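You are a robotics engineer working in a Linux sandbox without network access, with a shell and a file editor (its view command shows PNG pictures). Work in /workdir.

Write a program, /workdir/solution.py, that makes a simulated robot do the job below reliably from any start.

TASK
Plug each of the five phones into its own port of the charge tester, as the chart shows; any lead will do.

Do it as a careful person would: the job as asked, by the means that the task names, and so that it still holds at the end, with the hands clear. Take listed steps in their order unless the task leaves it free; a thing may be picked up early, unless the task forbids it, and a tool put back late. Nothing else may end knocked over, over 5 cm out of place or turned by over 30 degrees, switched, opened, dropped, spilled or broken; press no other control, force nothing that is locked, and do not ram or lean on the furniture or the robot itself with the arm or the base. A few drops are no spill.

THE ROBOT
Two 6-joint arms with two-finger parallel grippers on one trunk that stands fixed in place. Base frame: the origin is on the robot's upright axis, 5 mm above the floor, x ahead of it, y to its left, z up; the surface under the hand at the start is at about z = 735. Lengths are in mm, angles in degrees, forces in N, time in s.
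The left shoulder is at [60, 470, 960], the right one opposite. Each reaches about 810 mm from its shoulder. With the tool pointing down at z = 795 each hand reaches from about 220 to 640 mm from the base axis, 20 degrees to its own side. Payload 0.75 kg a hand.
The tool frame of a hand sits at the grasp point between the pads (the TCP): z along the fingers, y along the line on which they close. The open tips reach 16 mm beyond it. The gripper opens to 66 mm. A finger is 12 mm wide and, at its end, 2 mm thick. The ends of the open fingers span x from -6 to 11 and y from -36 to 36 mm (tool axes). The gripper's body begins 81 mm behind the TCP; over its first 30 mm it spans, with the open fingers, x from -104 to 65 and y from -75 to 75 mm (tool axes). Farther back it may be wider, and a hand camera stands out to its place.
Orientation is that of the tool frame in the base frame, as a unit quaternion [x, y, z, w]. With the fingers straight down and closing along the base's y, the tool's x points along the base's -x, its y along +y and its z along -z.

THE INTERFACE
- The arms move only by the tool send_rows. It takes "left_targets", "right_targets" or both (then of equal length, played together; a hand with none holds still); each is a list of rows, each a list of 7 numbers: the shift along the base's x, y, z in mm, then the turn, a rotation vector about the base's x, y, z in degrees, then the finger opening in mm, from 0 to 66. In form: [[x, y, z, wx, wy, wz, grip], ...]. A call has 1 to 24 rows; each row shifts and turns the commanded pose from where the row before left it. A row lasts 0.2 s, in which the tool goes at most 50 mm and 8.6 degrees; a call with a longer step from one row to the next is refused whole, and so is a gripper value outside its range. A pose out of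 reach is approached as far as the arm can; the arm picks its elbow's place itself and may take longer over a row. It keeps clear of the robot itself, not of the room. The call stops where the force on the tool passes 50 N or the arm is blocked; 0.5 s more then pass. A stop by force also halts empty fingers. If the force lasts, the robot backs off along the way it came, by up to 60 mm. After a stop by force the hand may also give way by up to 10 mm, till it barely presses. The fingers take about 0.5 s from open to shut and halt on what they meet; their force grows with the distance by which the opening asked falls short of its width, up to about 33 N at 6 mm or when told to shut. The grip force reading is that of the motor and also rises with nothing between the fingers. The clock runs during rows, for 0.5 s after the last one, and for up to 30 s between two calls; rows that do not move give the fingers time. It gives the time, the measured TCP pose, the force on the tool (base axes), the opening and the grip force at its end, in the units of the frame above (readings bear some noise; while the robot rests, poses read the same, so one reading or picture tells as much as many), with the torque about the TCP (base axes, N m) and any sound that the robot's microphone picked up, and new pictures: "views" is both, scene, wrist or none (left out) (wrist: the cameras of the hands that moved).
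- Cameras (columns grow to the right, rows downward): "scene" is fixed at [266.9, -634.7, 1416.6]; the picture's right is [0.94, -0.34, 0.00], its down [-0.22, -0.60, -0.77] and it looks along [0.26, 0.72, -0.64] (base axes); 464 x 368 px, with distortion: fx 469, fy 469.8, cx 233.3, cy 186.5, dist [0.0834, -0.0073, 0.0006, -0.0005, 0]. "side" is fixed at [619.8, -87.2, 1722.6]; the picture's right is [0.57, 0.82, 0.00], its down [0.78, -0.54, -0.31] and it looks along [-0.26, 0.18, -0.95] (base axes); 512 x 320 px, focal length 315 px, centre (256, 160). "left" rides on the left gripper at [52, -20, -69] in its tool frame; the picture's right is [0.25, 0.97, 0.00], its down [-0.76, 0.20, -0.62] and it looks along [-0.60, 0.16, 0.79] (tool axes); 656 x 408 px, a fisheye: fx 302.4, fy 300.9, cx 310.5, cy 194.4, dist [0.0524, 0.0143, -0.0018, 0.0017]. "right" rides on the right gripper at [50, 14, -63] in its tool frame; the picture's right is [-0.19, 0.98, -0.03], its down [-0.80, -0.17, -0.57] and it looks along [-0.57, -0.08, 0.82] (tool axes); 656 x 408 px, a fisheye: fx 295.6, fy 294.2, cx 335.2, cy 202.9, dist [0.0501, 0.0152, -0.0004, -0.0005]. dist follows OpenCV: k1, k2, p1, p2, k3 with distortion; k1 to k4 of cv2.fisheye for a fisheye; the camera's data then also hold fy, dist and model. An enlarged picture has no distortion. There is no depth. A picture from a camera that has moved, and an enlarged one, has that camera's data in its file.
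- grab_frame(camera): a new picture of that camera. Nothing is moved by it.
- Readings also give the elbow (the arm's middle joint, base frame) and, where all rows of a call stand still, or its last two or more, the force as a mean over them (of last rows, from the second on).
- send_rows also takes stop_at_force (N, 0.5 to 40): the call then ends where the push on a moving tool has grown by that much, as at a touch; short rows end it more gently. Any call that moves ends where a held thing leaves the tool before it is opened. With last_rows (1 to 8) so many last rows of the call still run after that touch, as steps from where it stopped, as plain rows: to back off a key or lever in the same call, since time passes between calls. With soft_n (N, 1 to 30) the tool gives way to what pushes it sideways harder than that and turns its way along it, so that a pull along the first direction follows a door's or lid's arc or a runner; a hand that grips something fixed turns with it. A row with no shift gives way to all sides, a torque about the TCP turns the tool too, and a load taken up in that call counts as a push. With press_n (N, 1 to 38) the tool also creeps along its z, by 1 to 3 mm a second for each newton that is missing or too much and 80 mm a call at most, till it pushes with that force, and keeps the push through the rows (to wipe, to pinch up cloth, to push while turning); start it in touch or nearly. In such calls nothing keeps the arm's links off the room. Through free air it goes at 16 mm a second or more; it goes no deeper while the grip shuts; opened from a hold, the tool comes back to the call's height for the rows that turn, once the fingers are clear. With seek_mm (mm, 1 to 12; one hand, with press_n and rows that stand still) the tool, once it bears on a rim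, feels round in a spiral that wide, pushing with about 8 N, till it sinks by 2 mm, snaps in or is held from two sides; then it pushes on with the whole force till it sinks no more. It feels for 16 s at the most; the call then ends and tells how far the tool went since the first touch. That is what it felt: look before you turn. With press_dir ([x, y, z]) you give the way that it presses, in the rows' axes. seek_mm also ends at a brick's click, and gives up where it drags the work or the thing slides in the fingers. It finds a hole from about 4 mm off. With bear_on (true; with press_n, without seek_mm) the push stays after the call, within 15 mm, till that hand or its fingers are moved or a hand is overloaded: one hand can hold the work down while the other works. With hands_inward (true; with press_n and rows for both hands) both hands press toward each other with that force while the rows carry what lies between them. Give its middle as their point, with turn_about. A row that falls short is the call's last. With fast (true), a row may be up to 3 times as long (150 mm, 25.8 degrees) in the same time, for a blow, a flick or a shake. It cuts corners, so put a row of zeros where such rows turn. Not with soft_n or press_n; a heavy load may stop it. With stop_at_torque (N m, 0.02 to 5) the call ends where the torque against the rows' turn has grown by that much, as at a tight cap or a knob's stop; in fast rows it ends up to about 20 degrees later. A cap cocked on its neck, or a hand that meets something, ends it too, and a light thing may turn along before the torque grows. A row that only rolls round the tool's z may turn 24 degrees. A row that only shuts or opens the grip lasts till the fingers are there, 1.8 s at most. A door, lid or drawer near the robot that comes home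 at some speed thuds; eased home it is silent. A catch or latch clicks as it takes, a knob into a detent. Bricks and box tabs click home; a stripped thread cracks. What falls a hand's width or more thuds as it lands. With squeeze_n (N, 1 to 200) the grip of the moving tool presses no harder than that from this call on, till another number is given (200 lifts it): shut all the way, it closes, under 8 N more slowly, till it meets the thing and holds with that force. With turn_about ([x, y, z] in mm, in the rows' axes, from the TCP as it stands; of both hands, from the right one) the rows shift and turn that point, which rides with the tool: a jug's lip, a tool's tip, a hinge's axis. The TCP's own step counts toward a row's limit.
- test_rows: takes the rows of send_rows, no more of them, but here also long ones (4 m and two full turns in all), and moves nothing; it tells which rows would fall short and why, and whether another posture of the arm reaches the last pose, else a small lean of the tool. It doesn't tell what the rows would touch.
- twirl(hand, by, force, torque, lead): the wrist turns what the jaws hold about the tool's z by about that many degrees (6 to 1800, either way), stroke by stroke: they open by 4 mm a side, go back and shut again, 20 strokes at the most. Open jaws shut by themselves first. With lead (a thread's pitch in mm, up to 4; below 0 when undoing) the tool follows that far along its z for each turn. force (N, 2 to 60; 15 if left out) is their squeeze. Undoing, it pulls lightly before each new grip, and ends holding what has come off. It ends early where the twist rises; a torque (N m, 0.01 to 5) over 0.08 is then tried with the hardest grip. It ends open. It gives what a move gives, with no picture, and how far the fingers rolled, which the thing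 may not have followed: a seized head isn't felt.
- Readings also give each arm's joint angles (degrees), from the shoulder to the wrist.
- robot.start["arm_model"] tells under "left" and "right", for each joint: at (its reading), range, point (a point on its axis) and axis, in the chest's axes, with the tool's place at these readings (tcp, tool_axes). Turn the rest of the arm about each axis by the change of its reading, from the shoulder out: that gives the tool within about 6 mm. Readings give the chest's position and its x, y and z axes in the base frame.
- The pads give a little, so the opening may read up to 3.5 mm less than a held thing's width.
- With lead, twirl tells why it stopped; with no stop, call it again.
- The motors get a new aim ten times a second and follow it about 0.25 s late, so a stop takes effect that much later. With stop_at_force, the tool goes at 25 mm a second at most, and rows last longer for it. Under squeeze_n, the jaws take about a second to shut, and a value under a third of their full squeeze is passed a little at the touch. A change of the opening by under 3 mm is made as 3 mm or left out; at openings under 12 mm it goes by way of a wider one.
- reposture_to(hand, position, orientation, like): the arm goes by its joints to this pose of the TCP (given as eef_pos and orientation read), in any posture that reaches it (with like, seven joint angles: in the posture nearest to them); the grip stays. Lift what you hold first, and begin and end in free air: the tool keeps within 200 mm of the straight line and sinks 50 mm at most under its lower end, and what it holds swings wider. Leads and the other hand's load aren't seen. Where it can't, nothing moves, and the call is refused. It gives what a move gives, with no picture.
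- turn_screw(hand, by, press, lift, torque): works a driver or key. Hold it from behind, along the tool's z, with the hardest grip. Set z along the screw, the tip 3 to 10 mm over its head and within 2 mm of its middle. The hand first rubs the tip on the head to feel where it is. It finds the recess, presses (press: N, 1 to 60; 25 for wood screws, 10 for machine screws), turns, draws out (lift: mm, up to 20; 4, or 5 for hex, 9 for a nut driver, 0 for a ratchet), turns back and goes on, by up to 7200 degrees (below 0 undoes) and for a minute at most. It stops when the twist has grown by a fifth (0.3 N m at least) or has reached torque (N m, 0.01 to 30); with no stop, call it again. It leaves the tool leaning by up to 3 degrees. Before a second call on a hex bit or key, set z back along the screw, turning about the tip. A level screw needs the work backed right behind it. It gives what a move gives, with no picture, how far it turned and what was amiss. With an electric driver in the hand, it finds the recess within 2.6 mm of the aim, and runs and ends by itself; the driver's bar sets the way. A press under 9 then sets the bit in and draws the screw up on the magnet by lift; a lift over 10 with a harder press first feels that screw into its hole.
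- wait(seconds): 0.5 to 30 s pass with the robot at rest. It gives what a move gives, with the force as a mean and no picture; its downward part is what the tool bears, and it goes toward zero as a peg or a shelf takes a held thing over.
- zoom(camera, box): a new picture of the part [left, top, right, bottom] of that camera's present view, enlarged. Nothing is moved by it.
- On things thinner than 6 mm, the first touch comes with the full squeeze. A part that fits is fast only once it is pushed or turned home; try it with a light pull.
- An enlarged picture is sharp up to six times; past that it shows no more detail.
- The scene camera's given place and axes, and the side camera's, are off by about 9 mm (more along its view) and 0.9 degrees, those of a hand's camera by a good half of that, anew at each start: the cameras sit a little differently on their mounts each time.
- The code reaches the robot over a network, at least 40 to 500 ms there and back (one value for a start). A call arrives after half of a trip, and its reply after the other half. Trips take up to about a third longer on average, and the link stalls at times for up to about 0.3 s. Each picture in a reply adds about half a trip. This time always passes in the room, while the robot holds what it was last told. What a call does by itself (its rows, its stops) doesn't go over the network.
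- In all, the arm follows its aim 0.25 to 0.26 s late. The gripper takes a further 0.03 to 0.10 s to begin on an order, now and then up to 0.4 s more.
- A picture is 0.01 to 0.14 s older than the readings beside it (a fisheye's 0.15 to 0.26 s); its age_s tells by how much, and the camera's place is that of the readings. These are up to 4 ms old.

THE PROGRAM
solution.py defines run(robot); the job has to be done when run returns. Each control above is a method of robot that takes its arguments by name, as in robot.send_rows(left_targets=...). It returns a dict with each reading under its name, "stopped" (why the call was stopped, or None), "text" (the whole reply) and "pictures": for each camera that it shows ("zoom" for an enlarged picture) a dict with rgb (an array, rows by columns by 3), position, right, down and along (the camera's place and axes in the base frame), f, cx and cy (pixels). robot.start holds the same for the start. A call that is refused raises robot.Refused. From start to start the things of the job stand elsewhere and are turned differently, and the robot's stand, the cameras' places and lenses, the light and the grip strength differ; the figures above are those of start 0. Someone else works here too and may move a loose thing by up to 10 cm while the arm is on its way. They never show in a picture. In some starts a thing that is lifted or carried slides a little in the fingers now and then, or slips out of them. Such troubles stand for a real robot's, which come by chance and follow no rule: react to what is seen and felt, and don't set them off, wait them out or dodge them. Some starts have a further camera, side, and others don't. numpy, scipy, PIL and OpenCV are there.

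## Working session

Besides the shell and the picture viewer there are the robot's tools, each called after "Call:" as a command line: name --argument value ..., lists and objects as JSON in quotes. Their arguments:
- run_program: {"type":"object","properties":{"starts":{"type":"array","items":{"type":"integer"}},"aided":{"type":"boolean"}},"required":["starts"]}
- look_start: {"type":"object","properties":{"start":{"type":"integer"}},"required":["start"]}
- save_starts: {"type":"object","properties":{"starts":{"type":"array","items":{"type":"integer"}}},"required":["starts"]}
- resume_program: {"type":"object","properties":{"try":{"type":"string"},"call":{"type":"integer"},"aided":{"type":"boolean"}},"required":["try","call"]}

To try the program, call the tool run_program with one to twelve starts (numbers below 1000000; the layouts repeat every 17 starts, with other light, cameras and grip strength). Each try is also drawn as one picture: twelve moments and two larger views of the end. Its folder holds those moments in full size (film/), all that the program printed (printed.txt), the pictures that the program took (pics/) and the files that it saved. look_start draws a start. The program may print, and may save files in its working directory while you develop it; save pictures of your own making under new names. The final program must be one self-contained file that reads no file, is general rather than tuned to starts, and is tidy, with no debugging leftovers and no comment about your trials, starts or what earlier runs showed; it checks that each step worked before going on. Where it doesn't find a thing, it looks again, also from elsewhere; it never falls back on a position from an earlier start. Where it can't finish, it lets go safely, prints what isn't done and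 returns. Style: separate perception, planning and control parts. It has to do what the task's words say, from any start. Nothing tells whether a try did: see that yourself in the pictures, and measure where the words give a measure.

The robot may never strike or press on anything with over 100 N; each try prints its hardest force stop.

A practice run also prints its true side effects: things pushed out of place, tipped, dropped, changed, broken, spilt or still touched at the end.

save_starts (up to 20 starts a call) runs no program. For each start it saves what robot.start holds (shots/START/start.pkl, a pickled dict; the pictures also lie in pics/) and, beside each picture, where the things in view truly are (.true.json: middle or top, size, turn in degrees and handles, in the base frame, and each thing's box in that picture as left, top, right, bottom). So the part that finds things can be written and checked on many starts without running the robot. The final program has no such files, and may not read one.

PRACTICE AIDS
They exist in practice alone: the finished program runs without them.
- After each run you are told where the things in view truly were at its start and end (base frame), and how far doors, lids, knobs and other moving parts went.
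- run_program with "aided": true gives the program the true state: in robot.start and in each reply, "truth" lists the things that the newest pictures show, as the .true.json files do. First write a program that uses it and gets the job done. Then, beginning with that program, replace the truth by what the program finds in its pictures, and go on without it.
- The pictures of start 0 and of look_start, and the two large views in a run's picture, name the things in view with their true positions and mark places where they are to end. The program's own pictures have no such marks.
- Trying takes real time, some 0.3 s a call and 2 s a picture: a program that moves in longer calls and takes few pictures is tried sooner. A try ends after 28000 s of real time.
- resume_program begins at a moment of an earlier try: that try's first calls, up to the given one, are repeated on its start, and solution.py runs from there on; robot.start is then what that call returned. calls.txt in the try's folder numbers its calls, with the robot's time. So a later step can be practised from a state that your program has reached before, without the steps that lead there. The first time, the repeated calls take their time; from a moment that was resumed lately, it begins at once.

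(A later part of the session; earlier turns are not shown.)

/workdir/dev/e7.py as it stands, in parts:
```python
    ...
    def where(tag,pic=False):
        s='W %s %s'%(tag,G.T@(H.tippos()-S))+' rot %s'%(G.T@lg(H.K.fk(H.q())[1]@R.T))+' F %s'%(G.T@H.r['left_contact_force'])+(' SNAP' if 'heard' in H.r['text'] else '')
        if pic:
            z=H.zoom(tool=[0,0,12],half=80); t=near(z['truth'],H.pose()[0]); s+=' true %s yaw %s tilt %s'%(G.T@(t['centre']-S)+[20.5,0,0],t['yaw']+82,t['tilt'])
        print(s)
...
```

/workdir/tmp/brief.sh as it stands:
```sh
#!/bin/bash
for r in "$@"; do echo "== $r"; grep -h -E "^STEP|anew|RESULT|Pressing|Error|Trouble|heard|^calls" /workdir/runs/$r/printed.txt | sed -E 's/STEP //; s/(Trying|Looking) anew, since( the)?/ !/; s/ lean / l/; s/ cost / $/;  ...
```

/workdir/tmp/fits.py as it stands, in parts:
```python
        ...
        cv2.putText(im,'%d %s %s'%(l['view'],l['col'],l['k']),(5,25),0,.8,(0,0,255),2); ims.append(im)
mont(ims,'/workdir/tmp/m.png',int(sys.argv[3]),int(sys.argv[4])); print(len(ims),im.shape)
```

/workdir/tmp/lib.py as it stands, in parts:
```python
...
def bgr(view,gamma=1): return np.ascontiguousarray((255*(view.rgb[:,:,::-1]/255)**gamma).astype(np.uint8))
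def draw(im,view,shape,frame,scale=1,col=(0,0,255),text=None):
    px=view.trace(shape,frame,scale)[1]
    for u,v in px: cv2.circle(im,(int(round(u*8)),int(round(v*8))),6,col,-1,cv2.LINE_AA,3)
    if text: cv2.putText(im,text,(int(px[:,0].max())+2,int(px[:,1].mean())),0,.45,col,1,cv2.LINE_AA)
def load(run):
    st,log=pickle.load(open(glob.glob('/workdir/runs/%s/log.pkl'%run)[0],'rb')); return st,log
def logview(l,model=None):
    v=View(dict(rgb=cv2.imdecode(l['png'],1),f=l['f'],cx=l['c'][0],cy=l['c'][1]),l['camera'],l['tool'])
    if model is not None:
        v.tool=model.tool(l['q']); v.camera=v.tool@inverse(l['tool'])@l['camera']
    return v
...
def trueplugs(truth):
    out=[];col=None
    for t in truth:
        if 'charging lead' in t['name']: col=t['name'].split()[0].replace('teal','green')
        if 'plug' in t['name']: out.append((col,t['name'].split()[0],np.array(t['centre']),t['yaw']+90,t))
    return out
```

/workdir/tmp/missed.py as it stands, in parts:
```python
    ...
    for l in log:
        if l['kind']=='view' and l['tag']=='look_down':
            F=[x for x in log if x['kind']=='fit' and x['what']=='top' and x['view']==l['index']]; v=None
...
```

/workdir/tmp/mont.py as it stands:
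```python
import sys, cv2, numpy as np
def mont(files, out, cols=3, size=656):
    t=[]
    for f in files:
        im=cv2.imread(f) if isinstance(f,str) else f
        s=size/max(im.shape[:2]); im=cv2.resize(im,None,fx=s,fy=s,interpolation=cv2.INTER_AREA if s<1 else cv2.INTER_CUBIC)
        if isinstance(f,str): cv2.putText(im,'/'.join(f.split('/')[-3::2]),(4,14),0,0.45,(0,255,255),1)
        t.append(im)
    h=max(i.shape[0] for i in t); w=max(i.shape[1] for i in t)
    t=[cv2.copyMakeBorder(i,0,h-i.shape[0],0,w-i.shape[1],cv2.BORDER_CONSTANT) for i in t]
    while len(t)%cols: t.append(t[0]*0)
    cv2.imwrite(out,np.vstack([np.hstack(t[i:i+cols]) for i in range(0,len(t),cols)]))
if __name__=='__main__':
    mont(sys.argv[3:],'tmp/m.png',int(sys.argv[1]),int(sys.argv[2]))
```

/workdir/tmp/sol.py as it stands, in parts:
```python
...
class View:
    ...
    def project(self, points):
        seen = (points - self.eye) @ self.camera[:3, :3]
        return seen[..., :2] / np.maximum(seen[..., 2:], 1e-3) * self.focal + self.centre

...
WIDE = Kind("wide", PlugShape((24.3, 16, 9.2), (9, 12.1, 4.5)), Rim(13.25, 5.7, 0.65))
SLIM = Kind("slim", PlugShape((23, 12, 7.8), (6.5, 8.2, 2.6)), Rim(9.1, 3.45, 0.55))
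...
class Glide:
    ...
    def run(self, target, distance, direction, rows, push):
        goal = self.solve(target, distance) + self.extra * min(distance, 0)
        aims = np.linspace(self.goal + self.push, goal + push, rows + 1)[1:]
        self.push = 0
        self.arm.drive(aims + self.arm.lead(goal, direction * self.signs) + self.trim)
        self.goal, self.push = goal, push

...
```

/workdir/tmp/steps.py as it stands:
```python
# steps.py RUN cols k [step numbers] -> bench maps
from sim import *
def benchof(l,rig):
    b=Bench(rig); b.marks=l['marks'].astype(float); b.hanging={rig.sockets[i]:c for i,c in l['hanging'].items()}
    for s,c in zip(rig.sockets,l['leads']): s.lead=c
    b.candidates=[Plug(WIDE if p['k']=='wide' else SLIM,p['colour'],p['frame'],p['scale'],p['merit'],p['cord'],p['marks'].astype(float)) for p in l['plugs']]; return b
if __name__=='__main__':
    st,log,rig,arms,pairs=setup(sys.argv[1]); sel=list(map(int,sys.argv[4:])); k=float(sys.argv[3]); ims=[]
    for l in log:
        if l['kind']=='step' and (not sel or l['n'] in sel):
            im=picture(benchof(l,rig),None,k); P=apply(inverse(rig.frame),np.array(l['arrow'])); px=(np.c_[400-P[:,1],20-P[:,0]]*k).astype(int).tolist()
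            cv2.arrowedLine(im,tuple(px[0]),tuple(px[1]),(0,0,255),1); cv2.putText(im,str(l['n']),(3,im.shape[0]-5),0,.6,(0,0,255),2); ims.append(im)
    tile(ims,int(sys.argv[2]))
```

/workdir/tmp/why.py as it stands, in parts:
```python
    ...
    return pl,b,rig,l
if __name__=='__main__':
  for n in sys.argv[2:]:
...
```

Call:
run_program --starts '[85,86,88,90,92,94,95,96,97,98,99,100]' --aided true

```text
start 85: the program ran to its end; ended at 1291 s after 628 calls; force stops 1, the hardest at 50 N; side effects: none; picture: runs/020_start85/film.png
truly, at the start (base frame, mm): white charging lead middle [319.0, 278.0, 737.0]; wide lead plug middle [456.0, 302.0, 739.0], turned -94.0 degrees; slim lead plug middle [438.0, 237.0, 739.0], turned -87.0 degrees; blue charging lead middle [314.0, 186.0, 737.0]; wide lead plug middle [454.0, 150.0, 739.0], turned -108.0 degrees; slim lead plug middle [413.0, 135.0, 739.0], turned -100.0 degrees; black charging lead middle [287.0, 105.0, 737.0]; wide lead plug middle [417.0, 48.0, 739.0], turned -139.0 degrees; slim lead plug middle [362.0, 29.0, 739.0], turned -77.0 degrees; teal charging lead middle [318.0, -61.0, 737.0]; wide lead plug middle [410.0, 16.0, 739.0], turned -78.0 degrees; slim lead plug middle [461.0, -54.0, 739.0], turned -92.0 degrees; purple charging lead middle [324.0, -180.0, 737.0]; wide lead plug middle [453.0, -175.0, 739.0], turned -100.0 degrees; slim lead plug middle [453.0, -193.0, 739.0], turned -86.0 degrees; cased phone middle [550.0, 232.0, 775.0], turned -82.0 degrees
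truly, at the end (base frame, mm): white charging lead middle [387.0, 156.0, 755.0]; wide lead plug middle [490.0, 35.0, 776.0], turned -83.0 degrees; slim lead plug middle [458.0, 300.0, 775.0], turned -81.0 degrees; blue charging lead middle [369.0, 132.0, 751.0]; wide lead plug middle [486.0, 66.0, 776.0], turned -83.0 degrees; slim lead plug middle [469.0, 221.0, 775.0], turned -82.0 degrees; black charging lead middle [379.0, 45.0, 757.0]; wide lead plug middle [498.0, -28.0, 777.0], turned -83.0 degrees; slim lead plug middle [479.0, 142.0, 775.0], turned -83.0 degrees; teal charging lead middle [384.0, -118.0, 752.0]; wide lead plug middle [503.0, -59.0, 776.0], turned -82.0 degrees; slim lead plug middle [515.0, -132.0, 774.0], turned -82.0 degrees; purple charging lead middle [395.0, -122.0, 756.0]; wide lead plug middle [494.0, 3.0, 777.0], turned -81.0 degrees; slim lead plug middle [527.0, -211.0, 775.0], turned -82.0 degrees; cased phone middle [539.0, 312.0, 775.0], turned -82.0 degrees

start 86: the program ran to its end; ended at 1016 s after 526 calls; force stops 0; side effects: none; picture: runs/020_start86/film.png
truly, at the start (base frame, mm): white charging lead middle [284.0, 241.0, 745.0]; wide lead plug middle [399.0, 158.0, 747.0], turned -106.0 degrees; slim lead plug middle [332.0, 178.0, 745.0], turned -58.0 degrees; blue charging lead middle [365.0, 111.0, 743.0]; wide lead plug middle [504.0, 149.0, 746.0], turned -87.0 degrees; slim lead plug middle [483.0, 83.0, 745.0], turned -75.0 degrees; black charging lead middle [352.0, -80.0, 745.0]; wide lead plug middle [427.0, 23.0, 746.0], turned -59.0 degrees; slim lead plug middle [488.0, -51.0, 745.0], turned -96.0 degrees; teal charging lead middle [344.0, -146.0, 743.0]; wide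 lead plug middle [462.0, -86.0, 746.0], turned -73.0 degrees; slim lead plug middle [473.0, -129.0, 745.0], turned -73.0 degrees; purple charging lead middle [367.0, -256.0, 743.0]; wide lead plug middle [482.0, -203.0, 746.0], turned -45.0 degrees; slim lead plug middle [498.0, -249.0, 745.0], turned -79.0 degrees; cased phone middle [589.0, -202.0, 782.0], turned -90.0 degrees
truly, at the end (base frame, mm): white charging lead middle [412.0, 105.0, 763.0]; wide lead plug middle [501.0, -33.0, 784.0], turned -94.0 degrees; slim lead plug middle [504.0, 233.0, 782.0], turned -89.0 degrees; blue charging lead middle [390.0, 78.0, 757.0]; wide lead plug middle [500.0, 0.0, 784.0], turned -94.0 degrees; slim lead plug middle [504.0, 153.0, 781.0], turned -89.0 degrees; black charging lead middle [393.0, -14.0, 764.0]; wide lead plug middle [502.0, -99.0, 784.0], turned -90.0 degrees; slim lead plug middle [505.0, 72.0, 782.0], turned -91.0 degrees; teal charging lead middle [378.0, -181.0, 759.0]; wide lead plug middle [502.0, -132.0, 784.0], turned -90.0 degrees; slim lead plug middle [507.0, -202.0, 781.0], turned -90.0 degrees; purple charging lead middle [387.0, -176.0, 762.0]; wide lead plug middle [501.0, -66.0, 784.0], turned -90.0 degrees; slim lead plug middle [507.0, -283.0, 781.0], turned -90.0 degrees; screenless phone middle [529.0, -490.0, 759.0], turned -108.0 degrees

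start 88: the program ran to its end; ended at 1380 s after 604 calls; force stops 0; side effects: none; picture: runs/020_start88/film.png
truly, at the start (base frame, mm): white charging lead middle [403.0, 237.0, 737.0]; wide lead plug middle [508.0, 362.0, 739.0], turned -40.0 degrees; slim lead plug middle [484.0, 264.0, 738.0], turned -21.0 degrees; blue charging lead middle [361.0, 130.0, 738.0]; wide lead plug middle [497.0, 120.0, 739.0], turned -89.0 degrees; slim lead plug middle [478.0, 145.0, 738.0], turned -99.0 degrees; black charging lead middle [298.0, 28.0, 740.0]; wide lead plug middle [415.0, 71.0, 739.0], turned -99.0 degrees; slim lead plug middle [423.0, 25.0, 739.0], turned -110.0 degrees; teal charging lead middle [275.0, -38.0, 738.0]; wide lead plug middle [429.0, -7.0, 739.0], turned -91.0 degrees; slim lead plug middle [364.0, -115.0, 738.0], turned -69.0 degrees; purple charging lead middle [382.0, -206.0, 737.0]; wide lead plug middle [484.0, -128.0, 739.0], turned -54.0 degrees; slim lead plug middle [510.0, -200.0, 738.0], turned -120.0 degrees; cased phone middle [586.0, 230.0, 774.0], turned -90.0 degrees
truly, at the end (base frame, mm): white charging lead middle [410.0, 180.0, 759.0]; wide lead plug middle [495.0, 45.0, 779.0], turned -90.0 degrees; slim lead plug middle [505.0, 310.0, 774.0], turned -88.0 degrees; blue charging lead middle [388.0, 165.0, 754.0]; wide lead plug middle [495.0, 79.0, 779.0], turned -90.0 degrees; slim lead plug middle [505.0, 230.0, 774.0], turned -90.0 degrees; black charging lead middle [352.0, -25.0, 757.0]; wide lead plug middle [494.0, -22.0, 779.0], turned -93.0 degrees; slim lead plug middle [448.0, 22.0, 742.0], turned -101.0 degrees; teal charging lead middle [378.0, -61.0, 756.0]; wide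 lead plug middle [495.0, -56.0, 779.0], turned -90.0 degrees; slim lead plug middle [505.0, -126.0, 774.0], turned -90.0 degrees; purple charging lead middle [383.0, -106.0, 757.0]; wide lead plug middle [495.0, 11.0, 779.0], turned -89.0 degrees; slim lead plug middle [505.0, -204.0, 774.0], turned -90.0 degrees; screenless phone middle [495.0, -499.0, 751.0], turned -94.0 degrees

start 90: the program ran to its end; ended at 960 s after 502 calls; force stops 0; side effects: none; picture: runs/020_start90/film.png
truly, at the start (base frame, mm): white charging lead middle [390.0, 348.0, 743.0]; wide lead plug middle [508.0, 273.0, 746.0], turned -131.0 degrees; slim lead plug middle [455.0, 245.0, 745.0], turned -137.0 degrees; blue charging lead middle [295.0, 141.0, 743.0]; wide lead plug middle [424.0, 141.0, 746.0], turned -117.0 degrees; slim lead plug middle [411.0, 75.0, 745.0], turned -81.0 degrees; black charging lead middle [436.0, 99.0, 744.0]; wide lead plug middle [564.0, 182.0, 746.0], turned -73.0 degrees; slim lead plug middle [548.0, 92.0, 745.0], turned -64.0 degrees; teal charging lead middle [301.0, -55.0, 743.0]; wide lead plug middle [395.0, -55.0, 746.0], turned -125.0 degrees; slim lead plug middle [447.0, -71.0, 745.0], turned -93.0 degrees; purple charging lead middle [328.0, -255.0, 743.0]; wide lead plug middle [453.0, -244.0, 746.0], turned -111.0 degrees; slim lead plug middle [449.0, -336.0, 745.0], turned -106.0 degrees; cased phone middle [553.0, -193.0, 781.0], turned -104.0 degrees
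truly, at the end (base frame, mm): white charging lead middle [439.0, 140.0, 760.0]; wide lead plug middle [509.0, -9.0, 783.0], turned 75.0 degrees; slim lead plug middle [580.0, 249.0, 781.0], turned 76.0 degrees; blue charging lead middle [449.0, 76.0, 761.0]; wide lead plug middle [517.0, 23.0, 783.0], turned -104.0 degrees; slim lead plug middle [560.0, 171.0, 781.0], turned -104.0 degrees; black charging lead middle [428.0, 53.0, 761.0]; wide lead plug middle [494.0, -70.0, 783.0], turned -108.0 degrees; slim lead plug middle [540.0, 94.0, 781.0], turned -104.0 degrees; teal charging lead middle [355.0, -126.0, 759.0]; wide lead plug middle [486.0, -102.0, 783.0], turned -104.0 degrees; slim lead plug middle [474.0, -173.0, 781.0], turned -104.0 degrees; purple charging lead middle [365.0, -117.0, 761.0]; wide lead plug middle [502.0, -40.0, 783.0], turned -104.0 degrees; slim lead plug middle [454.0, -250.0, 781.0], turned -105.0 degrees; screenless phone middle [374.0, -506.0, 758.0], turned -104.0 degrees

start 92: the program ran to its end; ended at 2372 s after 1117 calls; force stops 1, the hardest at 50 N; side effects: none; picture: runs/020_start92/film.png
truly, at the start (base frame, mm): white charging lead middle [346.0, 316.0, 747.0]; wide lead plug middle [428.0, 361.0, 747.0], turned -36.0 degrees; slim lead plug middle [465.0, 373.0, 747.0], turned -50.0 degrees; blue charging lead middle [321.0, 153.0, 745.0]; wide lead plug middle [395.0, 207.0, 747.0], turned -80.0 degrees; slim lead plug middle [468.0, 200.0, 747.0], turned -94.0 degrees; black charging lead middle [343.0, 67.0, 746.0]; wide lead plug middle [430.0, 132.0, 747.0], turned -110.0 degrees; slim lead plug middle [475.0, 97.0, 747.0], turned -87.0 degrees; teal charging lead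 middle [348.0, 25.0, 745.0]; wide lead plug middle [473.0, 77.0, 747.0], turned -91.0 degrees; slim lead plug middle [479.0, 6.0, 747.0], turned -92.0 degrees; purple charging lead middle [376.0, -40.0, 746.0]; wide lead plug middle [502.0, -45.0, 747.0], turned -83.0 degrees; slim lead plug middle [504.0, -19.0, 747.0], turned -97.0 degrees; cased phone middle [604.0, -25.0, 783.0], turned -88.0 degrees
truly, at the end (base frame, mm): white charging lead middle [421.0, 267.0, 766.0]; wide lead plug middle [511.0, 140.0, 785.0], turned -88.0 degrees; slim lead plug middle [506.0, 407.0, 782.0], turned -88.0 degrees; blue charging lead middle [430.0, 198.0, 764.0]; wide lead plug middle [509.0, 173.0, 785.0], turned -89.0 degrees; slim lead plug middle [509.0, 326.0, 783.0], turned -88.0 degrees; black charging lead middle [406.0, 152.0, 758.0]; wide lead plug middle [513.0, 75.0, 785.0], turned -88.0 degrees; slim lead plug middle [511.0, 245.0, 782.0], turned -83.0 degrees; teal charging lead middle [393.0, -11.0, 761.0]; wide lead plug middle [514.0, 42.0, 785.0], turned -87.0 degrees; slim lead plug middle [522.0, -29.0, 782.0], turned -85.0 degrees; purple charging lead middle [441.0, -13.0, 772.0]; wide lead plug middle [512.0, 107.0, 785.0], turned -86.0 degrees; slim lead plug middle [524.0, -109.0, 783.0], turned -87.0 degrees; screenless phone middle [518.0, -357.0, 760.0], turned -110.0 degrees

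start 94: the program ran to its end; ended at 2409 s after 1065 calls; force stops 0; side effects: none; picture: runs/020_start94/film.png
truly, at the start (base frame, mm): white charging lead middle [294.0, 202.0, 743.0]; wide lead plug middle [389.0, 187.0, 743.0], turned -127.0 degrees; slim lead plug middle [424.0, 168.0, 744.0], turned -143.0 degrees; blue charging lead middle [373.0, 75.0, 741.0]; wide lead plug middle [505.0, 78.0, 743.0], turned -69.0 degrees; slim lead plug middle [456.0, -11.0, 743.0], turned -160.0 degrees; black charging lead middle [293.0, -26.0, 743.0]; wide lead plug middle [408.0, 64.0, 747.0], turned -24.0 degrees; slim lead plug middle [410.0, -56.0, 743.0], turned -97.0 degrees; teal charging lead middle [306.0, -117.0, 742.0]; wide lead plug middle [441.0, -63.0, 743.0], turned -49.0 degrees; slim lead plug middle [408.0, -185.0, 743.0], turned -104.0 degrees; purple charging lead middle [328.0, -289.0, 741.0]; wide lead plug middle [443.0, -214.0, 743.0], turned -54.0 degrees; slim lead plug middle [455.0, -315.0, 743.0], turned -101.0 degrees; cased phone middle [613.0, 147.0, 778.0], turned -94.0 degrees
truly, at the end (base frame, mm): white charging lead middle [370.0, -37.0, 757.0]; wide lead plug middle [515.0, -34.0, 779.0], turned -93.0 degrees; slim lead plug middle [433.0, 23.0, 746.0], turned -24.0 degrees; blue charging lead middle [419.0, 85.0, 753.0]; wide lead plug middle [517.0, -2.0, 778.0], turned -98.0 degrees; slim lead plug middle [531.0, 154.0, 778.0], turned -94.0 degrees; black charging lead middle [410.0, -17.0, 761.0]; wide lead plug middle [510.0, -95.0, 779.0], turned -96.0 degrees; slim lead plug middle [524.0, 73.0, 778.0], turned -92.0 degrees; teal charging lead middle [392.0, -120.0, 755.0];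 wide lead plug middle [508.0, -126.0, 779.0], turned -94.0 degrees; slim lead plug middle [504.0, -200.0, 778.0], turned -95.0 degrees; purple charging lead middle [389.0, -164.0, 758.0]; wide lead plug middle [512.0, -65.0, 779.0], turned -93.0 degrees; slim lead plug middle [498.0, -280.0, 778.0], turned -95.0 degrees; screenless phone middle [426.0, -573.0, 756.0], turned -85.0 degrees

start 95: the program ran to its end; ended at 1906 s after 766 calls; force stops 0; side effects: none; picture: runs/020_start95/film.png
truly, at the start (base frame, mm): white charging lead middle [376.0, 166.0, 749.0]; wide lead plug middle [431.0, 62.0, 750.0], turned -117.0 degrees; slim lead plug middle [456.0, 66.0, 750.0], turned -168.0 degrees; blue charging lead middle [356.0, -29.0, 748.0]; wide lead plug middle [488.0, 6.0, 750.0], turned -97.0 degrees; slim lead plug middle [478.0, -42.0, 749.0], turned -68.0 degrees; black charging lead middle [286.0, -162.0, 748.0]; wide lead plug middle [398.0, -126.0, 750.0], turned -83.0 degrees; slim lead plug middle [415.0, -152.0, 750.0], turned -82.0 degrees; teal charging lead middle [304.0, -220.0, 749.0]; wide lead plug middle [437.0, -204.0, 750.0], turned -95.0 degrees; slim lead plug middle [430.0, -248.0, 749.0], turned -92.0 degrees; purple charging lead middle [316.0, -291.0, 750.0]; wide lead plug middle [431.0, -294.0, 750.0], turned -98.0 degrees; slim lead plug middle [450.0, -314.0, 749.0], turned -73.0 degrees; cased phone middle [525.0, -404.0, 785.0], turned -102.0 degrees
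truly, at the end (base frame, mm): white charging lead middle [435.0, 7.0, 768.0]; wide lead plug middle [489.0, -142.0, 789.0], turned -101.0 degrees; slim lead plug middle [549.0, 117.0, 785.0], turned -100.0 degrees; blue charging lead middle [376.0, -40.0, 756.0]; wide lead plug middle [496.0, -110.0, 789.0], turned -102.0 degrees; slim lead plug middle [459.0, 72.0, 749.0], turned -36.0 degrees; black charging lead middle [393.0, -109.0, 760.0]; wide lead plug middle [476.0, -206.0, 789.0], turned -102.0 degrees; slim lead plug middle [516.0, -40.0, 785.0], turned -101.0 degrees; teal charging lead middle [345.0, -235.0, 763.0]; wide lead plug middle [470.0, -238.0, 789.0], turned -102.0 degrees; slim lead plug middle [461.0, -309.0, 785.0], turned -102.0 degrees; purple charging lead middle [353.0, -250.0, 766.0]; wide lead plug middle [483.0, -174.0, 789.0], turned -101.0 degrees; slim lead plug middle [445.0, -387.0, 785.0], turned -102.0 degrees; cased phone middle [525.0, -404.0, 785.0], turned -102.0 degrees

start 96: the program ran to its end; ended at 1669 s after 807 calls; force stops 2, the hardest at 50 N; side effects: none; picture: runs/020_start96/film.png
truly, at the start (base frame, mm): white charging lead middle [444.0, 79.0, 746.0]; wide lead plug middle [536.0, 88.0, 747.0], turned -70.0 degrees; slim lead plug middle [576.0, 56.0, 747.0], turned -101.0 degrees; blue charging lead middle [359.0, 22.0, 746.0]; wide lead plug middle [459.0, -32.0, 748.0], turned -77.0 degrees; slim lead plug middle [459.0, -58.0, 746.0], turned -114.0 degrees; black charging lead middle [373.0, -105.0, 745.0]; wide lead plug middle [505.0, -112.0, 747.0], turned -103.0 degrees; slim lead plug middle [493.0, -155.0, 746.0], turned -103.0 degrees; teal charging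 lead middle [362.0, -219.0, 746.0]; wide lead plug middle [446.0, -183.0, 747.0], turned -78.0 degrees; slim lead plug middle [520.0, -247.0, 746.0], turned -104.0 degrees; purple charging lead middle [420.0, -288.0, 745.0]; wide lead plug middle [525.0, -359.0, 747.0], turned -145.0 degrees; slim lead plug middle [465.0, -405.0, 746.0], turned 173.0 degrees; cased phone middle [609.0, -344.0, 782.0], turned -102.0 degrees
truly, at the end (base frame, mm): white charging lead middle [502.0, -16.0, 764.0]; wide lead plug middle [560.0, -163.0, 783.0], turned -102.0 degrees; slim lead plug middle [617.0, 99.0, 782.0], turned -101.0 degrees; blue charging lead middle [477.0, -27.0, 758.0]; wide lead plug middle [567.0, -133.0, 783.0], turned -102.0 degrees; slim lead plug middle [599.0, 22.0, 782.0], turned -101.0 degrees; black charging lead middle [460.0, -119.0, 760.0]; wide lead plug middle [548.0, -223.0, 783.0], turned -102.0 degrees; slim lead plug middle [583.0, -58.0, 782.0], turned -98.0 degrees; teal charging lead middle [417.0, -251.0, 760.0]; wide lead plug middle [542.0, -254.0, 783.0], turned -101.0 degrees; slim lead plug middle [529.0, -327.0, 782.0], turned -102.0 degrees; purple charging lead middle [419.0, -278.0, 762.0]; wide lead plug middle [554.0, -193.0, 783.0], turned -101.0 degrees; slim lead plug middle [513.0, -406.0, 782.0], turned -102.0 degrees; cased phone middle [592.0, -422.0, 782.0], turned -102.0 degrees

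start 97: the program ran to its end; ended at 1216 s after 590 calls; force stops 0; side effects: none; picture: runs/020_start97/film.png
truly, at the start (base frame, mm): white charging lead middle [286.0, 121.0, 743.0]; wide lead plug middle [415.0, 152.0, 745.0], turned -75.0 degrees; slim lead plug middle [401.0, 107.0, 745.0], turned -91.0 degrees; blue charging lead middle [373.0, 14.0, 743.0]; wide lead plug middle [510.0, 45.0, 745.0], turned -64.0 degrees; slim lead plug middle [484.0, -38.0, 745.0], turned -98.0 degrees; black charging lead middle [358.0, -60.0, 743.0]; wide lead plug middle [464.0, -60.0, 745.0], turned -113.0 degrees; slim lead plug middle [500.0, -112.0, 745.0], turned -104.0 degrees; teal charging lead middle [321.0, -151.0, 743.0]; wide lead plug middle [457.0, -181.0, 745.0], turned -106.0 degrees; slim lead plug middle [412.0, -238.0, 745.0], turned -113.0 degrees; purple charging lead middle [341.0, -368.0, 743.0]; wide lead plug middle [467.0, -319.0, 745.0], turned -63.0 degrees; slim lead plug middle [466.0, -397.0, 745.0], turned -81.0 degrees; cased phone middle [587.0, -355.0, 782.0], turned -93.0 degrees
truly, at the end (base frame, mm): white charging lead middle [436.0, 46.0, 769.0]; wide lead plug middle [517.0, -103.0, 781.0], turned -92.0 degrees; slim lead plug middle [527.0, 169.0, 782.0], turned -92.0 degrees; blue charging lead middle [410.0, 15.0, 760.0]; wide lead plug middle [518.0, -72.0, 781.0], turned -93.0 degrees; slim lead plug middle [522.0, 86.0, 782.0], turned -93.0 degrees; black charging lead middle [405.0, -78.0, 761.0]; wide lead plug middle [513.0, -163.0, 781.0], turned -95.0 degrees; slim lead plug middle [516.0, 1.0, 782.0], turned -91.0 degrees; teal charging lead middle [382.0, -222.0, 759.0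]; wide lead plug middle [512.0, -194.0, 781.0], turned -93.0 degrees; slim lead plug middle [505.0, -267.0, 782.0], turned -93.0 degrees; purple charging lead middle [392.0, -236.0, 762.0]; wide lead plug middle [514.0, -133.0, 781.0], turned -91.0 degrees; slim lead plug middle [501.0, -351.0, 782.0], turned -93.0 degrees; cased phone middle [587.0, -356.0, 782.0], turned -93.0 degrees

start 98: the program ran to its end; ended at 3253 s after 1384 calls; force stops 1, the hardest at 50 N; side effects: none; picture: runs/020_start98/film.png
truly, at the start (base frame, mm): white charging lead middle [401.0, 280.0, 747.0]; wide lead plug middle [406.0, 397.0, 745.0], turned -19.0 degrees; slim lead plug middle [477.0, 403.0, 744.0], turned -39.0 degrees; blue charging lead middle [343.0, 201.0, 746.0]; wide lead plug middle [441.0, 289.0, 745.0], turned -60.0 degrees; slim lead plug middle [463.0, 251.0, 744.0], turned -64.0 degrees; black charging lead middle [320.0, 225.0, 744.0]; wide lead plug middle [451.0, 192.0, 746.0], turned -109.0 degrees; slim lead plug middle [427.0, 154.0, 745.0], turned -112.0 degrees; teal charging lead middle [308.0, 110.0, 744.0]; wide lead plug middle [450.0, 115.0, 745.0], turned -87.0 degrees; slim lead plug middle [418.0, 74.0, 744.0], turned -85.0 degrees; purple charging lead middle [373.0, -84.0, 743.0]; wide lead plug middle [509.0, -51.0, 745.0], turned -70.0 degrees; slim lead plug middle [493.0, -84.0, 744.0], turned -77.0 degrees; cased phone middle [570.0, 405.0, 780.0], turned -86.0 degrees
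truly, at the end (base frame, mm): white charging lead middle [409.0, 263.0, 766.0]; wide lead plug middle [497.0, 136.0, 785.0], turned -87.0 degrees; slim lead plug middle [490.0, 399.0, 780.0], turned -85.0 degrees; blue charging lead middle [387.0, 121.0, 758.0]; wide lead plug middle [502.0, 69.0, 785.0], turned -87.0 degrees; slim lead plug middle [492.0, 182.0, 756.0], turned -73.0 degrees; black charging lead middle [386.0, 233.0, 760.0]; wide lead plug middle [495.0, 169.0, 784.0], turned -84.0 degrees; slim lead plug middle [495.0, 321.0, 780.0], turned -85.0 degrees; teal charging lead middle [442.0, 74.0, 781.0]; wide lead plug middle [504.0, 35.0, 785.0], turned -86.0 degrees; slim lead plug middle [518.0, -33.0, 780.0], turned -87.0 degrees; purple charging lead middle [395.0, -9.0, 760.0]; wide lead plug middle [499.0, 102.0, 785.0], turned -86.0 degrees; slim lead plug middle [523.0, -112.0, 780.0], turned -87.0 degrees; silicone pad middle [504.0, -487.0, 756.0], turned -110.0 degrees

start 99: the program ran to its end; ended at 2092 s after 887 calls; force stops 0; side effects: none; picture: runs/020_start99/film.png
truly, at the start (base frame, mm): white charging lead middle [406.0, 167.0, 751.0]; wide lead plug middle [520.0, 239.0, 753.0], turned -64.0 degrees; slim lead plug middle [538.0, 147.0, 753.0], turned -104.0 degrees; blue charging lead middle [301.0, 105.0, 751.0]; wide lead plug middle [437.0, 66.0, 753.0], turned -130.0 degrees; slim lead plug middle [403.0, 73.0, 753.0], turned -95.0 degrees; black charging lead middle [345.0, -39.0, 756.0]; wide lead plug middle [453.0, 18.0, 754.0], turned -32.0 degrees; slim lead plug middle [463.0, -36.0, 755.0], turned -113.0 degrees; teal charging lead middle [361.0, -49.0, 753.0]; wide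 lead plug middle [435.0, -98.0, 754.0], turned -139.0 degrees; slim lead plug middle [462.0, -174.0, 753.0], turned -137.0 degrees; purple charging lead middle [325.0, -315.0, 751.0]; wide lead plug middle [415.0, -250.0, 753.0], turned -83.0 degrees; slim lead plug middle [447.0, -252.0, 753.0], turned -65.0 degrees; cased phone middle [589.0, -216.0, 789.0], turned -96.0 degrees
truly, at the end (base frame, mm): white charging lead middle [423.0, 109.0, 768.0]; wide lead plug middle [526.0, -43.0, 788.0], turned 83.0 degrees; slim lead plug middle [528.0, 228.0, 789.0], turned 85.0 degrees; blue charging lead middle [425.0, 71.0, 766.0]; wide lead plug middle [529.0, -13.0, 788.0], turned -96.0 degrees; slim lead plug middle [543.0, 145.0, 789.0], turned -95.0 degrees; black charging lead middle [416.0, -102.0, 767.0]; wide lead plug middle [515.0, -133.0, 788.0], turned -94.0 degrees; slim lead plug middle [506.0, -206.0, 789.0], turned -99.0 degrees; teal charging lead middle [435.0, -19.0, 769.0]; wide lead plug middle [519.0, -103.0, 788.0], turned -96.0 degrees; slim lead plug middle [565.0, 54.0, 788.0], turned -71.0 degrees; purple charging lead middle [395.0, -168.0, 768.0]; wide lead plug middle [522.0, -73.0, 788.0], turned -95.0 degrees; slim lead plug middle [497.0, -289.0, 789.0], turned -97.0 degrees; screenless phone middle [498.0, -501.0, 765.0], turned -127.0 degrees

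start 100: the program ran to its end; ended at 1881 s after 797 calls; force stops 0; side effects: none; picture: runs/020_start100/film.png
truly, at the start (base frame, mm): white charging lead middle [351.0, 361.0, 732.0]; wide lead plug middle [476.0, 421.0, 735.0], turned -87.0 degrees; slim lead plug middle [475.0, 350.0, 734.0], turned -51.0 degrees; blue charging lead middle [355.0, 178.0, 734.0]; wide lead plug middle [459.0, 255.0, 736.0], turned -23.0 degrees; slim lead plug middle [438.0, 242.0, 734.0], turned 4.0 degrees; black charging lead middle [346.0, 118.0, 734.0]; wide lead plug middle [455.0, 172.0, 735.0], turned -31.0 degrees; slim lead plug middle [470.0, 139.0, 734.0], turned -64.0 degrees; teal charging lead middle [298.0, 81.0, 734.0]; wide lead plug middle [433.0, 89.0, 735.0], turned -95.0 degrees; slim lead plug middle [421.0, 51.0, 735.0], turned -94.0 degrees; purple charging lead middle [379.0, 12.0, 733.0]; wide lead plug middle [509.0, -13.0, 735.0], turned -109.0 degrees; slim lead plug middle [493.0, -54.0, 734.0], turned -109.0 degrees; cased phone middle [604.0, 341.0, 772.0], turned -87.0 degrees
truly, at the end (base frame, mm): white charging lead middle [429.0, 285.0, 751.0]; wide lead plug middle [524.0, 152.0, 774.0], turned -91.0 degrees; slim lead plug middle [514.0, 420.0, 772.0], turned -86.0 degrees; blue charging lead middle [418.0, 251.0, 746.0]; wide lead plug middle [522.0, 185.0, 774.0], turned -89.0 degrees; slim lead plug middle [519.0, 336.0, 771.0], turned -86.0 degrees; black charging lead middle [436.0, 179.0, 747.0]; wide lead plug middle [529.0, 85.0, 774.0], turned -88.0 degrees; slim lead plug middle [523.0, 253.0, 772.0], turned -85.0 degrees; teal charging lead middle [408.0, 12.0, 749.0]; wide lead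 plug middle [531.0, 51.0, 774.0], turned -87.0 degrees; slim lead plug middle [538.0, -17.0, 771.0], turned -87.0 degrees; purple charging lead middle [489.0, 108.0, 772.0]; wide lead plug middle [526.0, 118.0, 774.0], turned 93.0 degrees; slim lead plug middle [505.0, -47.0, 747.0], turned -69.0 degrees; screenless phone middle [565.0, -378.0, 746.0], turned -89.0 degrees
```

```bash
cd /workdir; W=80 tmp/brief.sh 020_start88 020_start94 020_start95 020_start99 020_start100 | uniq -c | sed 's/^ *1 //; s/^ *//'
```

```text
== 020_start88
0 v42 purple-s.55 (4,-211,-29) r cord@-42 l12 $-1.0>(-22,-199,-29)
1 v44 white-w.48 (1,350,50) l cord@-44 l12 $-0.9>(-29,333,16)
2 v46 purple-s.56 (-17,-192,-17) r b l28 $0.2>ph3
3 v51 white-s.47 (-11,256,51) l b l40 $0.3>ph2
4 v56 blue-s.66 (-28,133,-8) l b l28 [16. 10.] $0.4>ph1
5 v61 green-w.67 (-78,-18,-1) r b l28 [14. 16.] $0.6>p5
6 v66 black-w.59 (-92,58,-8) l b l40 $1.3>p4
7 v71 blue-w.65 (-21,115,-28) l b l28 $0.3>p1
8 v77 white-w.49 (-46,348,21) l b l28 $2.0>p2
9 v84 purple-w.58 (-37,-146,28) r body@0 l28 $1.7>p3
10 v104 green-s.57 (-101,-164,-4) r b l28 $0.3>ph5
RESULT empty ['ph 4'] steps 11 sweeps 12
calls 604 real 1715 cpu 323 sim 1380
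== 020_start94
0 v42 purple-s.55 (-48,-254,-6) r b l28 $0.2>ph3
1 v47 green-w.59 (-82,-4,45) r body@0 l22 [ 7. 16.] $1.1>p5
2 v54 white-w.40 (-153,241,-32) l body@0 l10 [ 4. 16.] $2.5>(-161,297,7)
3 v59 purple-w.61 (-68,-153,24) r b l22 $3.2>p3
4 v64 green-s.60 (-104,-129,-4) r b l28 $0.3>ph5
5 v70 blue-s.58 (-71,48,-65) l b l28 $1.3>ph1
6 v84 blue-w.68 (-12,140,0) l b l34 $2.8>p1
7 v90 black-s.54 (-103,2,-3) l b l28 $0.7>ph4
8 v98 black-w.64 (-146,200,89) r b l45 $1.2>p4
9 v103 white-w.46 (-157,299,12) l b l45 $4.4>p2
! white wide plug does not lie as it seemed to.
10 v106 white-s.38 (-144,284,-23) l b l16 [ 9. 16.] $7.5>ph2
! a finger did not get down beside the white slim plug.
11 v116 white-s.39 (-150,276,-20) l cord@-41 l12 $4.1>(-197,262,19)
12 v124 white-w.53 (-196,247,9) l b l45 $3.3>p2
! white wide plug has slipped in the fingers.
13 v129 white-w.53 (-95,-71,-32) r b l28 $0.6>p2
! white wide plug does not go into port 2.
14 v140 white-w.54 (-79,-168,-46) r b l34 $1.0>p2
15 v171 white-s.43 (-22,36,-19) r cord@-116 l0 [12. 13.] $24.2>(-63,40,-38)
2  ! right arm did not get where it was sent.
17 v179 white-s.30 (-19,41,-27) l cord@-49 l25 [16.  9.] $34.9>(-57,58,-44)
18 v193 white-s.51 (-34,78,-4) r cord@-56 l12 [14. 16.] $25.5>(-86,57,14)
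19 v195 white-s.36 (-78,65,53) r body@-7 l10 [ 3. 16.] $16.7>(-175,93,62)
[call 890] ['heard: pop']
! fingers closed to 6.5 mm on the white slim plug.
23 v210 blue-s.58 (-28,222,15) l b l22 $0.1>ph1
24 v217 white-s.36 (-67,73,50) r b l22 [2. 5.] $18.8>(-147,93,56)
! fingers closed to 0.0 mm on the white slim plug.
25 v221 white-s.38 (-67,79,50) r body@-7 l34 [3. 5.] $19.5>(-77,153,44)
! fingers closed to 12.2 mm on the white slim plug.
26 v225 white-s.31 (-65,83,49) r body@0 l34 [2. 4.] $25.7>(-175,201,69)
! a finger did not get down beside the white slim plug.
27 v229 white-s.36 (-65,85,49) r body@0 l22 [2. 5.] $27.1>(-133,93,45)
! a finger did not get down beside the white slim plug.
28 v232 white-s.44 (-63,85,47) r cord@-50 l12 $27.5>(-91,64,17)
RESULT empty ['ph 2'] steps 29 sweeps 12
calls 1065 real 3265 cpu 443 sim 2409
== 020_start95
0 v43 white-w.38 (-110,221,-14) l cord@-43 l12 $1.3>(-159,217,25)
1 v45 purple-s.49 (-13,-143,29) r body@-7 l16 [ 5. 16.] $1.7>ph3
2 v51 white-s.41 (-88,229,-56) l b l28 $0.7>ph2
3 v58 blue-s.53 (-42,128,33) r b l34 $1.0>(-91,248,43)
4 v62 black-s.54 (-81,7,19) r b l28 [14. 16.] $1.2>ph4
5 v71 blue-w.57 (-45,175,12) r b l28 $0.9>p1
6 v76 blue-s.50 (-86,238,64) l b l28 $0.2>ph1
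! a finger did not get down beside the blue slim plug.
7 v83 black-w.43 (-25,15,-43) r cord@-77 l12 $3.3>(-79,26,-28)
8 v86 green-s.61 (-47,-83,10) r b l22 $3.5>(-49,-171,-17)
9 v90 green-w.60 (-50,-38,6) r b l28 [15. 16.] $0.2>p5
10 v95 black-w.55 (-61,0,-37) r b l28 $0.2>p4
11 v104 white-w.45 (-168,173,-72) l b l34 $2.5>(-91,32,-47)
12 v107 white-w.51 (-91,32,-53) r b l28 $0.5>p2
P port 2 home.
13 v115 purple-w.50 (-26,-123,25) r b l22 $0.9>p3
14 v138 green-s.55 (-52,-173,-10) r b l16 $0.2>ph5
RESULT empty ['ph 1'] steps 15 sweeps 12
calls 766 real 2282 cpu 421 sim 1906
== 020_start99
0 v41 blue-w.73 (-110,129,-33) l b l22 $-1.3>(-92,152,-16)
1 v45 purple-s.55 (-65,-185,32) r b l16 $0.3>ph3
2 v53 green-s.53 (-59,-107,-40) r b l22 $4.3>(-162,-99,-50)
3 v57 black-s.50 (-72,30,-18) r b l28 $3.1>ph5
4 v64 black-w.60 (-69,94,58) r b l28 $3.1>p5
5 v70 blue-s.59 (-132,125,1) l b l22 $3.6>(-120,32,-24)
6 v74 blue-w.67 (-94,152,-18) l b l40 $0.5>p1
7 v83 green-w.61 (-71,-112,-5) r cord@-108 l12 $3.8>(-130,-69,-19)
2  ! right arm did not get where it was sent.
9 v88 white-w.59 (-45,309,32) l b l34 $4.5>(-134,-63,-58)
10 v92 white-s.56 (-44,197,21) l b l28 $0.5>ph2
11 v98 white-w.56 (-145,-58,-78) r b l28 $0.6>p2
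12 v103 blue-s.65 (-86,-6,-27) l b l28 $1.1>ph1
13 v109 green-s.60 (-119,-143,-47) r body@0 l34 $2.7>(-64,104,13)
14 v112 green-s.56 (-70,113,38) l b l28 $0.5>ph4
15 v125 green-s.66 (-15,138,26) l b l34 $0.2>ph4
16 v156 green-w.61 (-115,-86,-92) r body@0 l22 [ 8. 16.] $8.2>p4
17 v161 purple-w.64 (-87,-171,14) r b l28 $0.9>p3
RESULT empty ['ph 4'] steps 18 sweeps 12
calls 887 real 2802 cpu 443 sim 2092
== 020_start100
0 v41 green-s.59 (-119,-60,-7) l b l22 $-0.9>(-120,-88,7)
1 v45 purple-s.63 (-54,-170,-22) r b l28 $0.3>ph3
2 v50 green-w.67 (-106,-23,-8) l b l28 $2.0>p5
3 v55 black-w.62 (-79,58,51) l b l28 $0.8>p4
4 v60 blue-w.63 (-71,139,62) l body@0 l16 [ 8. 16.] $1.0>p1
5 v65 purple-w.55 (-36,-130,-23) l b l28 $2.7>p3
6 v71 white-w.45 (-46,305,0) l b l10 $3.4>(-50,343,17)
7 v75 white-s.45 (-49,235,28) l b l22 $0.3>ph2
8 v80 blue-s.58 (-87,140,102) l b l10 $1.4>ph1
9 v86 white-w.47 (-41,349,5) l b l16 $5.7>p2
10 v94 green-s.52 (-101,-10,53) l cord@-108 l12 $8.4>(-154,-37,53)
11 v98 black-s.56 (-57,-42,13) l cord@-97 l12 [16. 11.] $4.6>(-119,-3,0)
12 v99 green-s.59 (-151,-40,63) r body@0 l34 [16. 12.] $2.6>ph5
13 v119 black-s.48 (-125,-67,-31) l b l16 [11. 16.] $12.3>ph4
! left arm did not get where it was sent.
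[call 513] ['heard: pop, pop']
17 v142 black-s.56 (-31,187,66) l body@-7 l10 $11.0>ph4
18 v154 purple-w.60 (-132,72,-173) l body@-7 l22 [16.  4.] $13.7>p3
! purple wide plug does not lie as it seemed to.
19 v156 purple-w.53 (-132,72,-173) l body@-7 l16 [16.  4.] $16.4>p3
RESULT empty ['ph 3'] steps 20 sweeps 12
calls 797 real 2603 cpu 428 sim 1881
```

```bash
cd /workdir && cat tmp/missed.py; cat > tmp/where.py <<'E'
# usage: where.py run colour kind cols size half view... : crops round the true plug in top views
from lib import *
def crops(run,col,kind,sel,half=110,n=99):
    st,log=load(run); V=[l for l in log if l['kind']=='view']; ims=[]
    for l in V:
        if sel and l['index'] not in sel: continue
        if not sel and l['tag']!='look_down': continue
        P=[p for p in trueplugs(l['truth']) if p[0]==col and p[1]==kind]
        if not P: continue
        v=logview(l); u,w=v.project(P[0][2])
        if not(40<u<616 and 40<w<616): continue
        im=bgr(v,.75)
        for f in log:
            if f['kind']=='fit' and f['view']==l['index']:
                K=WIDE if f['k']=='wide' else SLIM; draw(im,v,K.plug,f['frame'],f['scale'],text=f.get('text'))
        im=cv2.getRectSubPix(im,(2*half,2*half),(float(u),float(w)-half/3)); im=cv2.resize(im,(440,440),interpolation=cv2.INTER_CUBIC)
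        cv2.putText(im,'%s v%d t%d'%(run[9:],l['index'],P[0][4]['tilt']),(5,25),0,.8,(0,0,255),2); ims.append(im)
    return ims[-n:]
if __name__=='__main__':
    ims=[]
    for a in sys.argv[3:]:
        p=a.split(':'); sel=[int(x) for x in p[3].split(',')] if len(p)>3 and p[3][0]!='-' else []
        ims+=crops(p[0],p[1],p[2],sel,n=-int(p[3]) if len(p)>3 and p[3][0]=='-' else 99)
    mont(ims,'/workdir/tmp/m.png',int(sys.argv[1]),int(sys.argv[2]))
E
cd tmp; python3 where.py 4 400 020_start88:black:slim:-4 020_start95:blue:slim:-4 020_start100:purple:slim:-4 020_start99:green:slim:-2 020_start98:blue:slim:-2
```

```text
# missed.py RUN... -> crops of truly loose plugs that were central in a top view but not detected
from steps import *
ims=[]; tot=0
for run in sys.argv[1:]:
    st,log,rig,arms,pairs=setup(run); seen=[]
    for l in log:
        if l['kind']=='view' and l['tag']=='look_down':
            F=[x for x in log if x['kind']=='fit' and x['what']=='top' and x['view']==l['index']]; v=None
            for col,k,c,yaw,t in trueplugs(l['truth']):
                if c[2]>rig.table+28 or np.linalg.norm((c-l['place'])[:2])>100: continue
                v=v or logview(l); tot+=1
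                if not in_sight(v,c+grid((-12,12),(-12,12),(0,)),l['width']).all(): continue
                m=[x for x in F if np.linalg.norm((x['frame'][:3,3]-c)[:2])<16 and x['k']==k]
                if (not m or m[0]['merit']<.4) and sum(np.linalg.norm(c-q)<15 for q in seen)<3:
                    seen.append(c); u=v.project(c); M=cv2.getRotationMatrix2D((float(u[0]),float(u[1])),0,1.1); M[:,2]+=70-u
                    im=cv2.warpAffine(bgr(v),M,(140,140)); cv2.putText(im,'%s/%d %s %s'%(run[-2:],l['index'],k[0],'%.2f'%m[0]['merit'] if m else ''),(2,12),0,.4,(0,255,255),1); ims.append(im)
print(len(ims),tot); tile(ims[:54],9)
```

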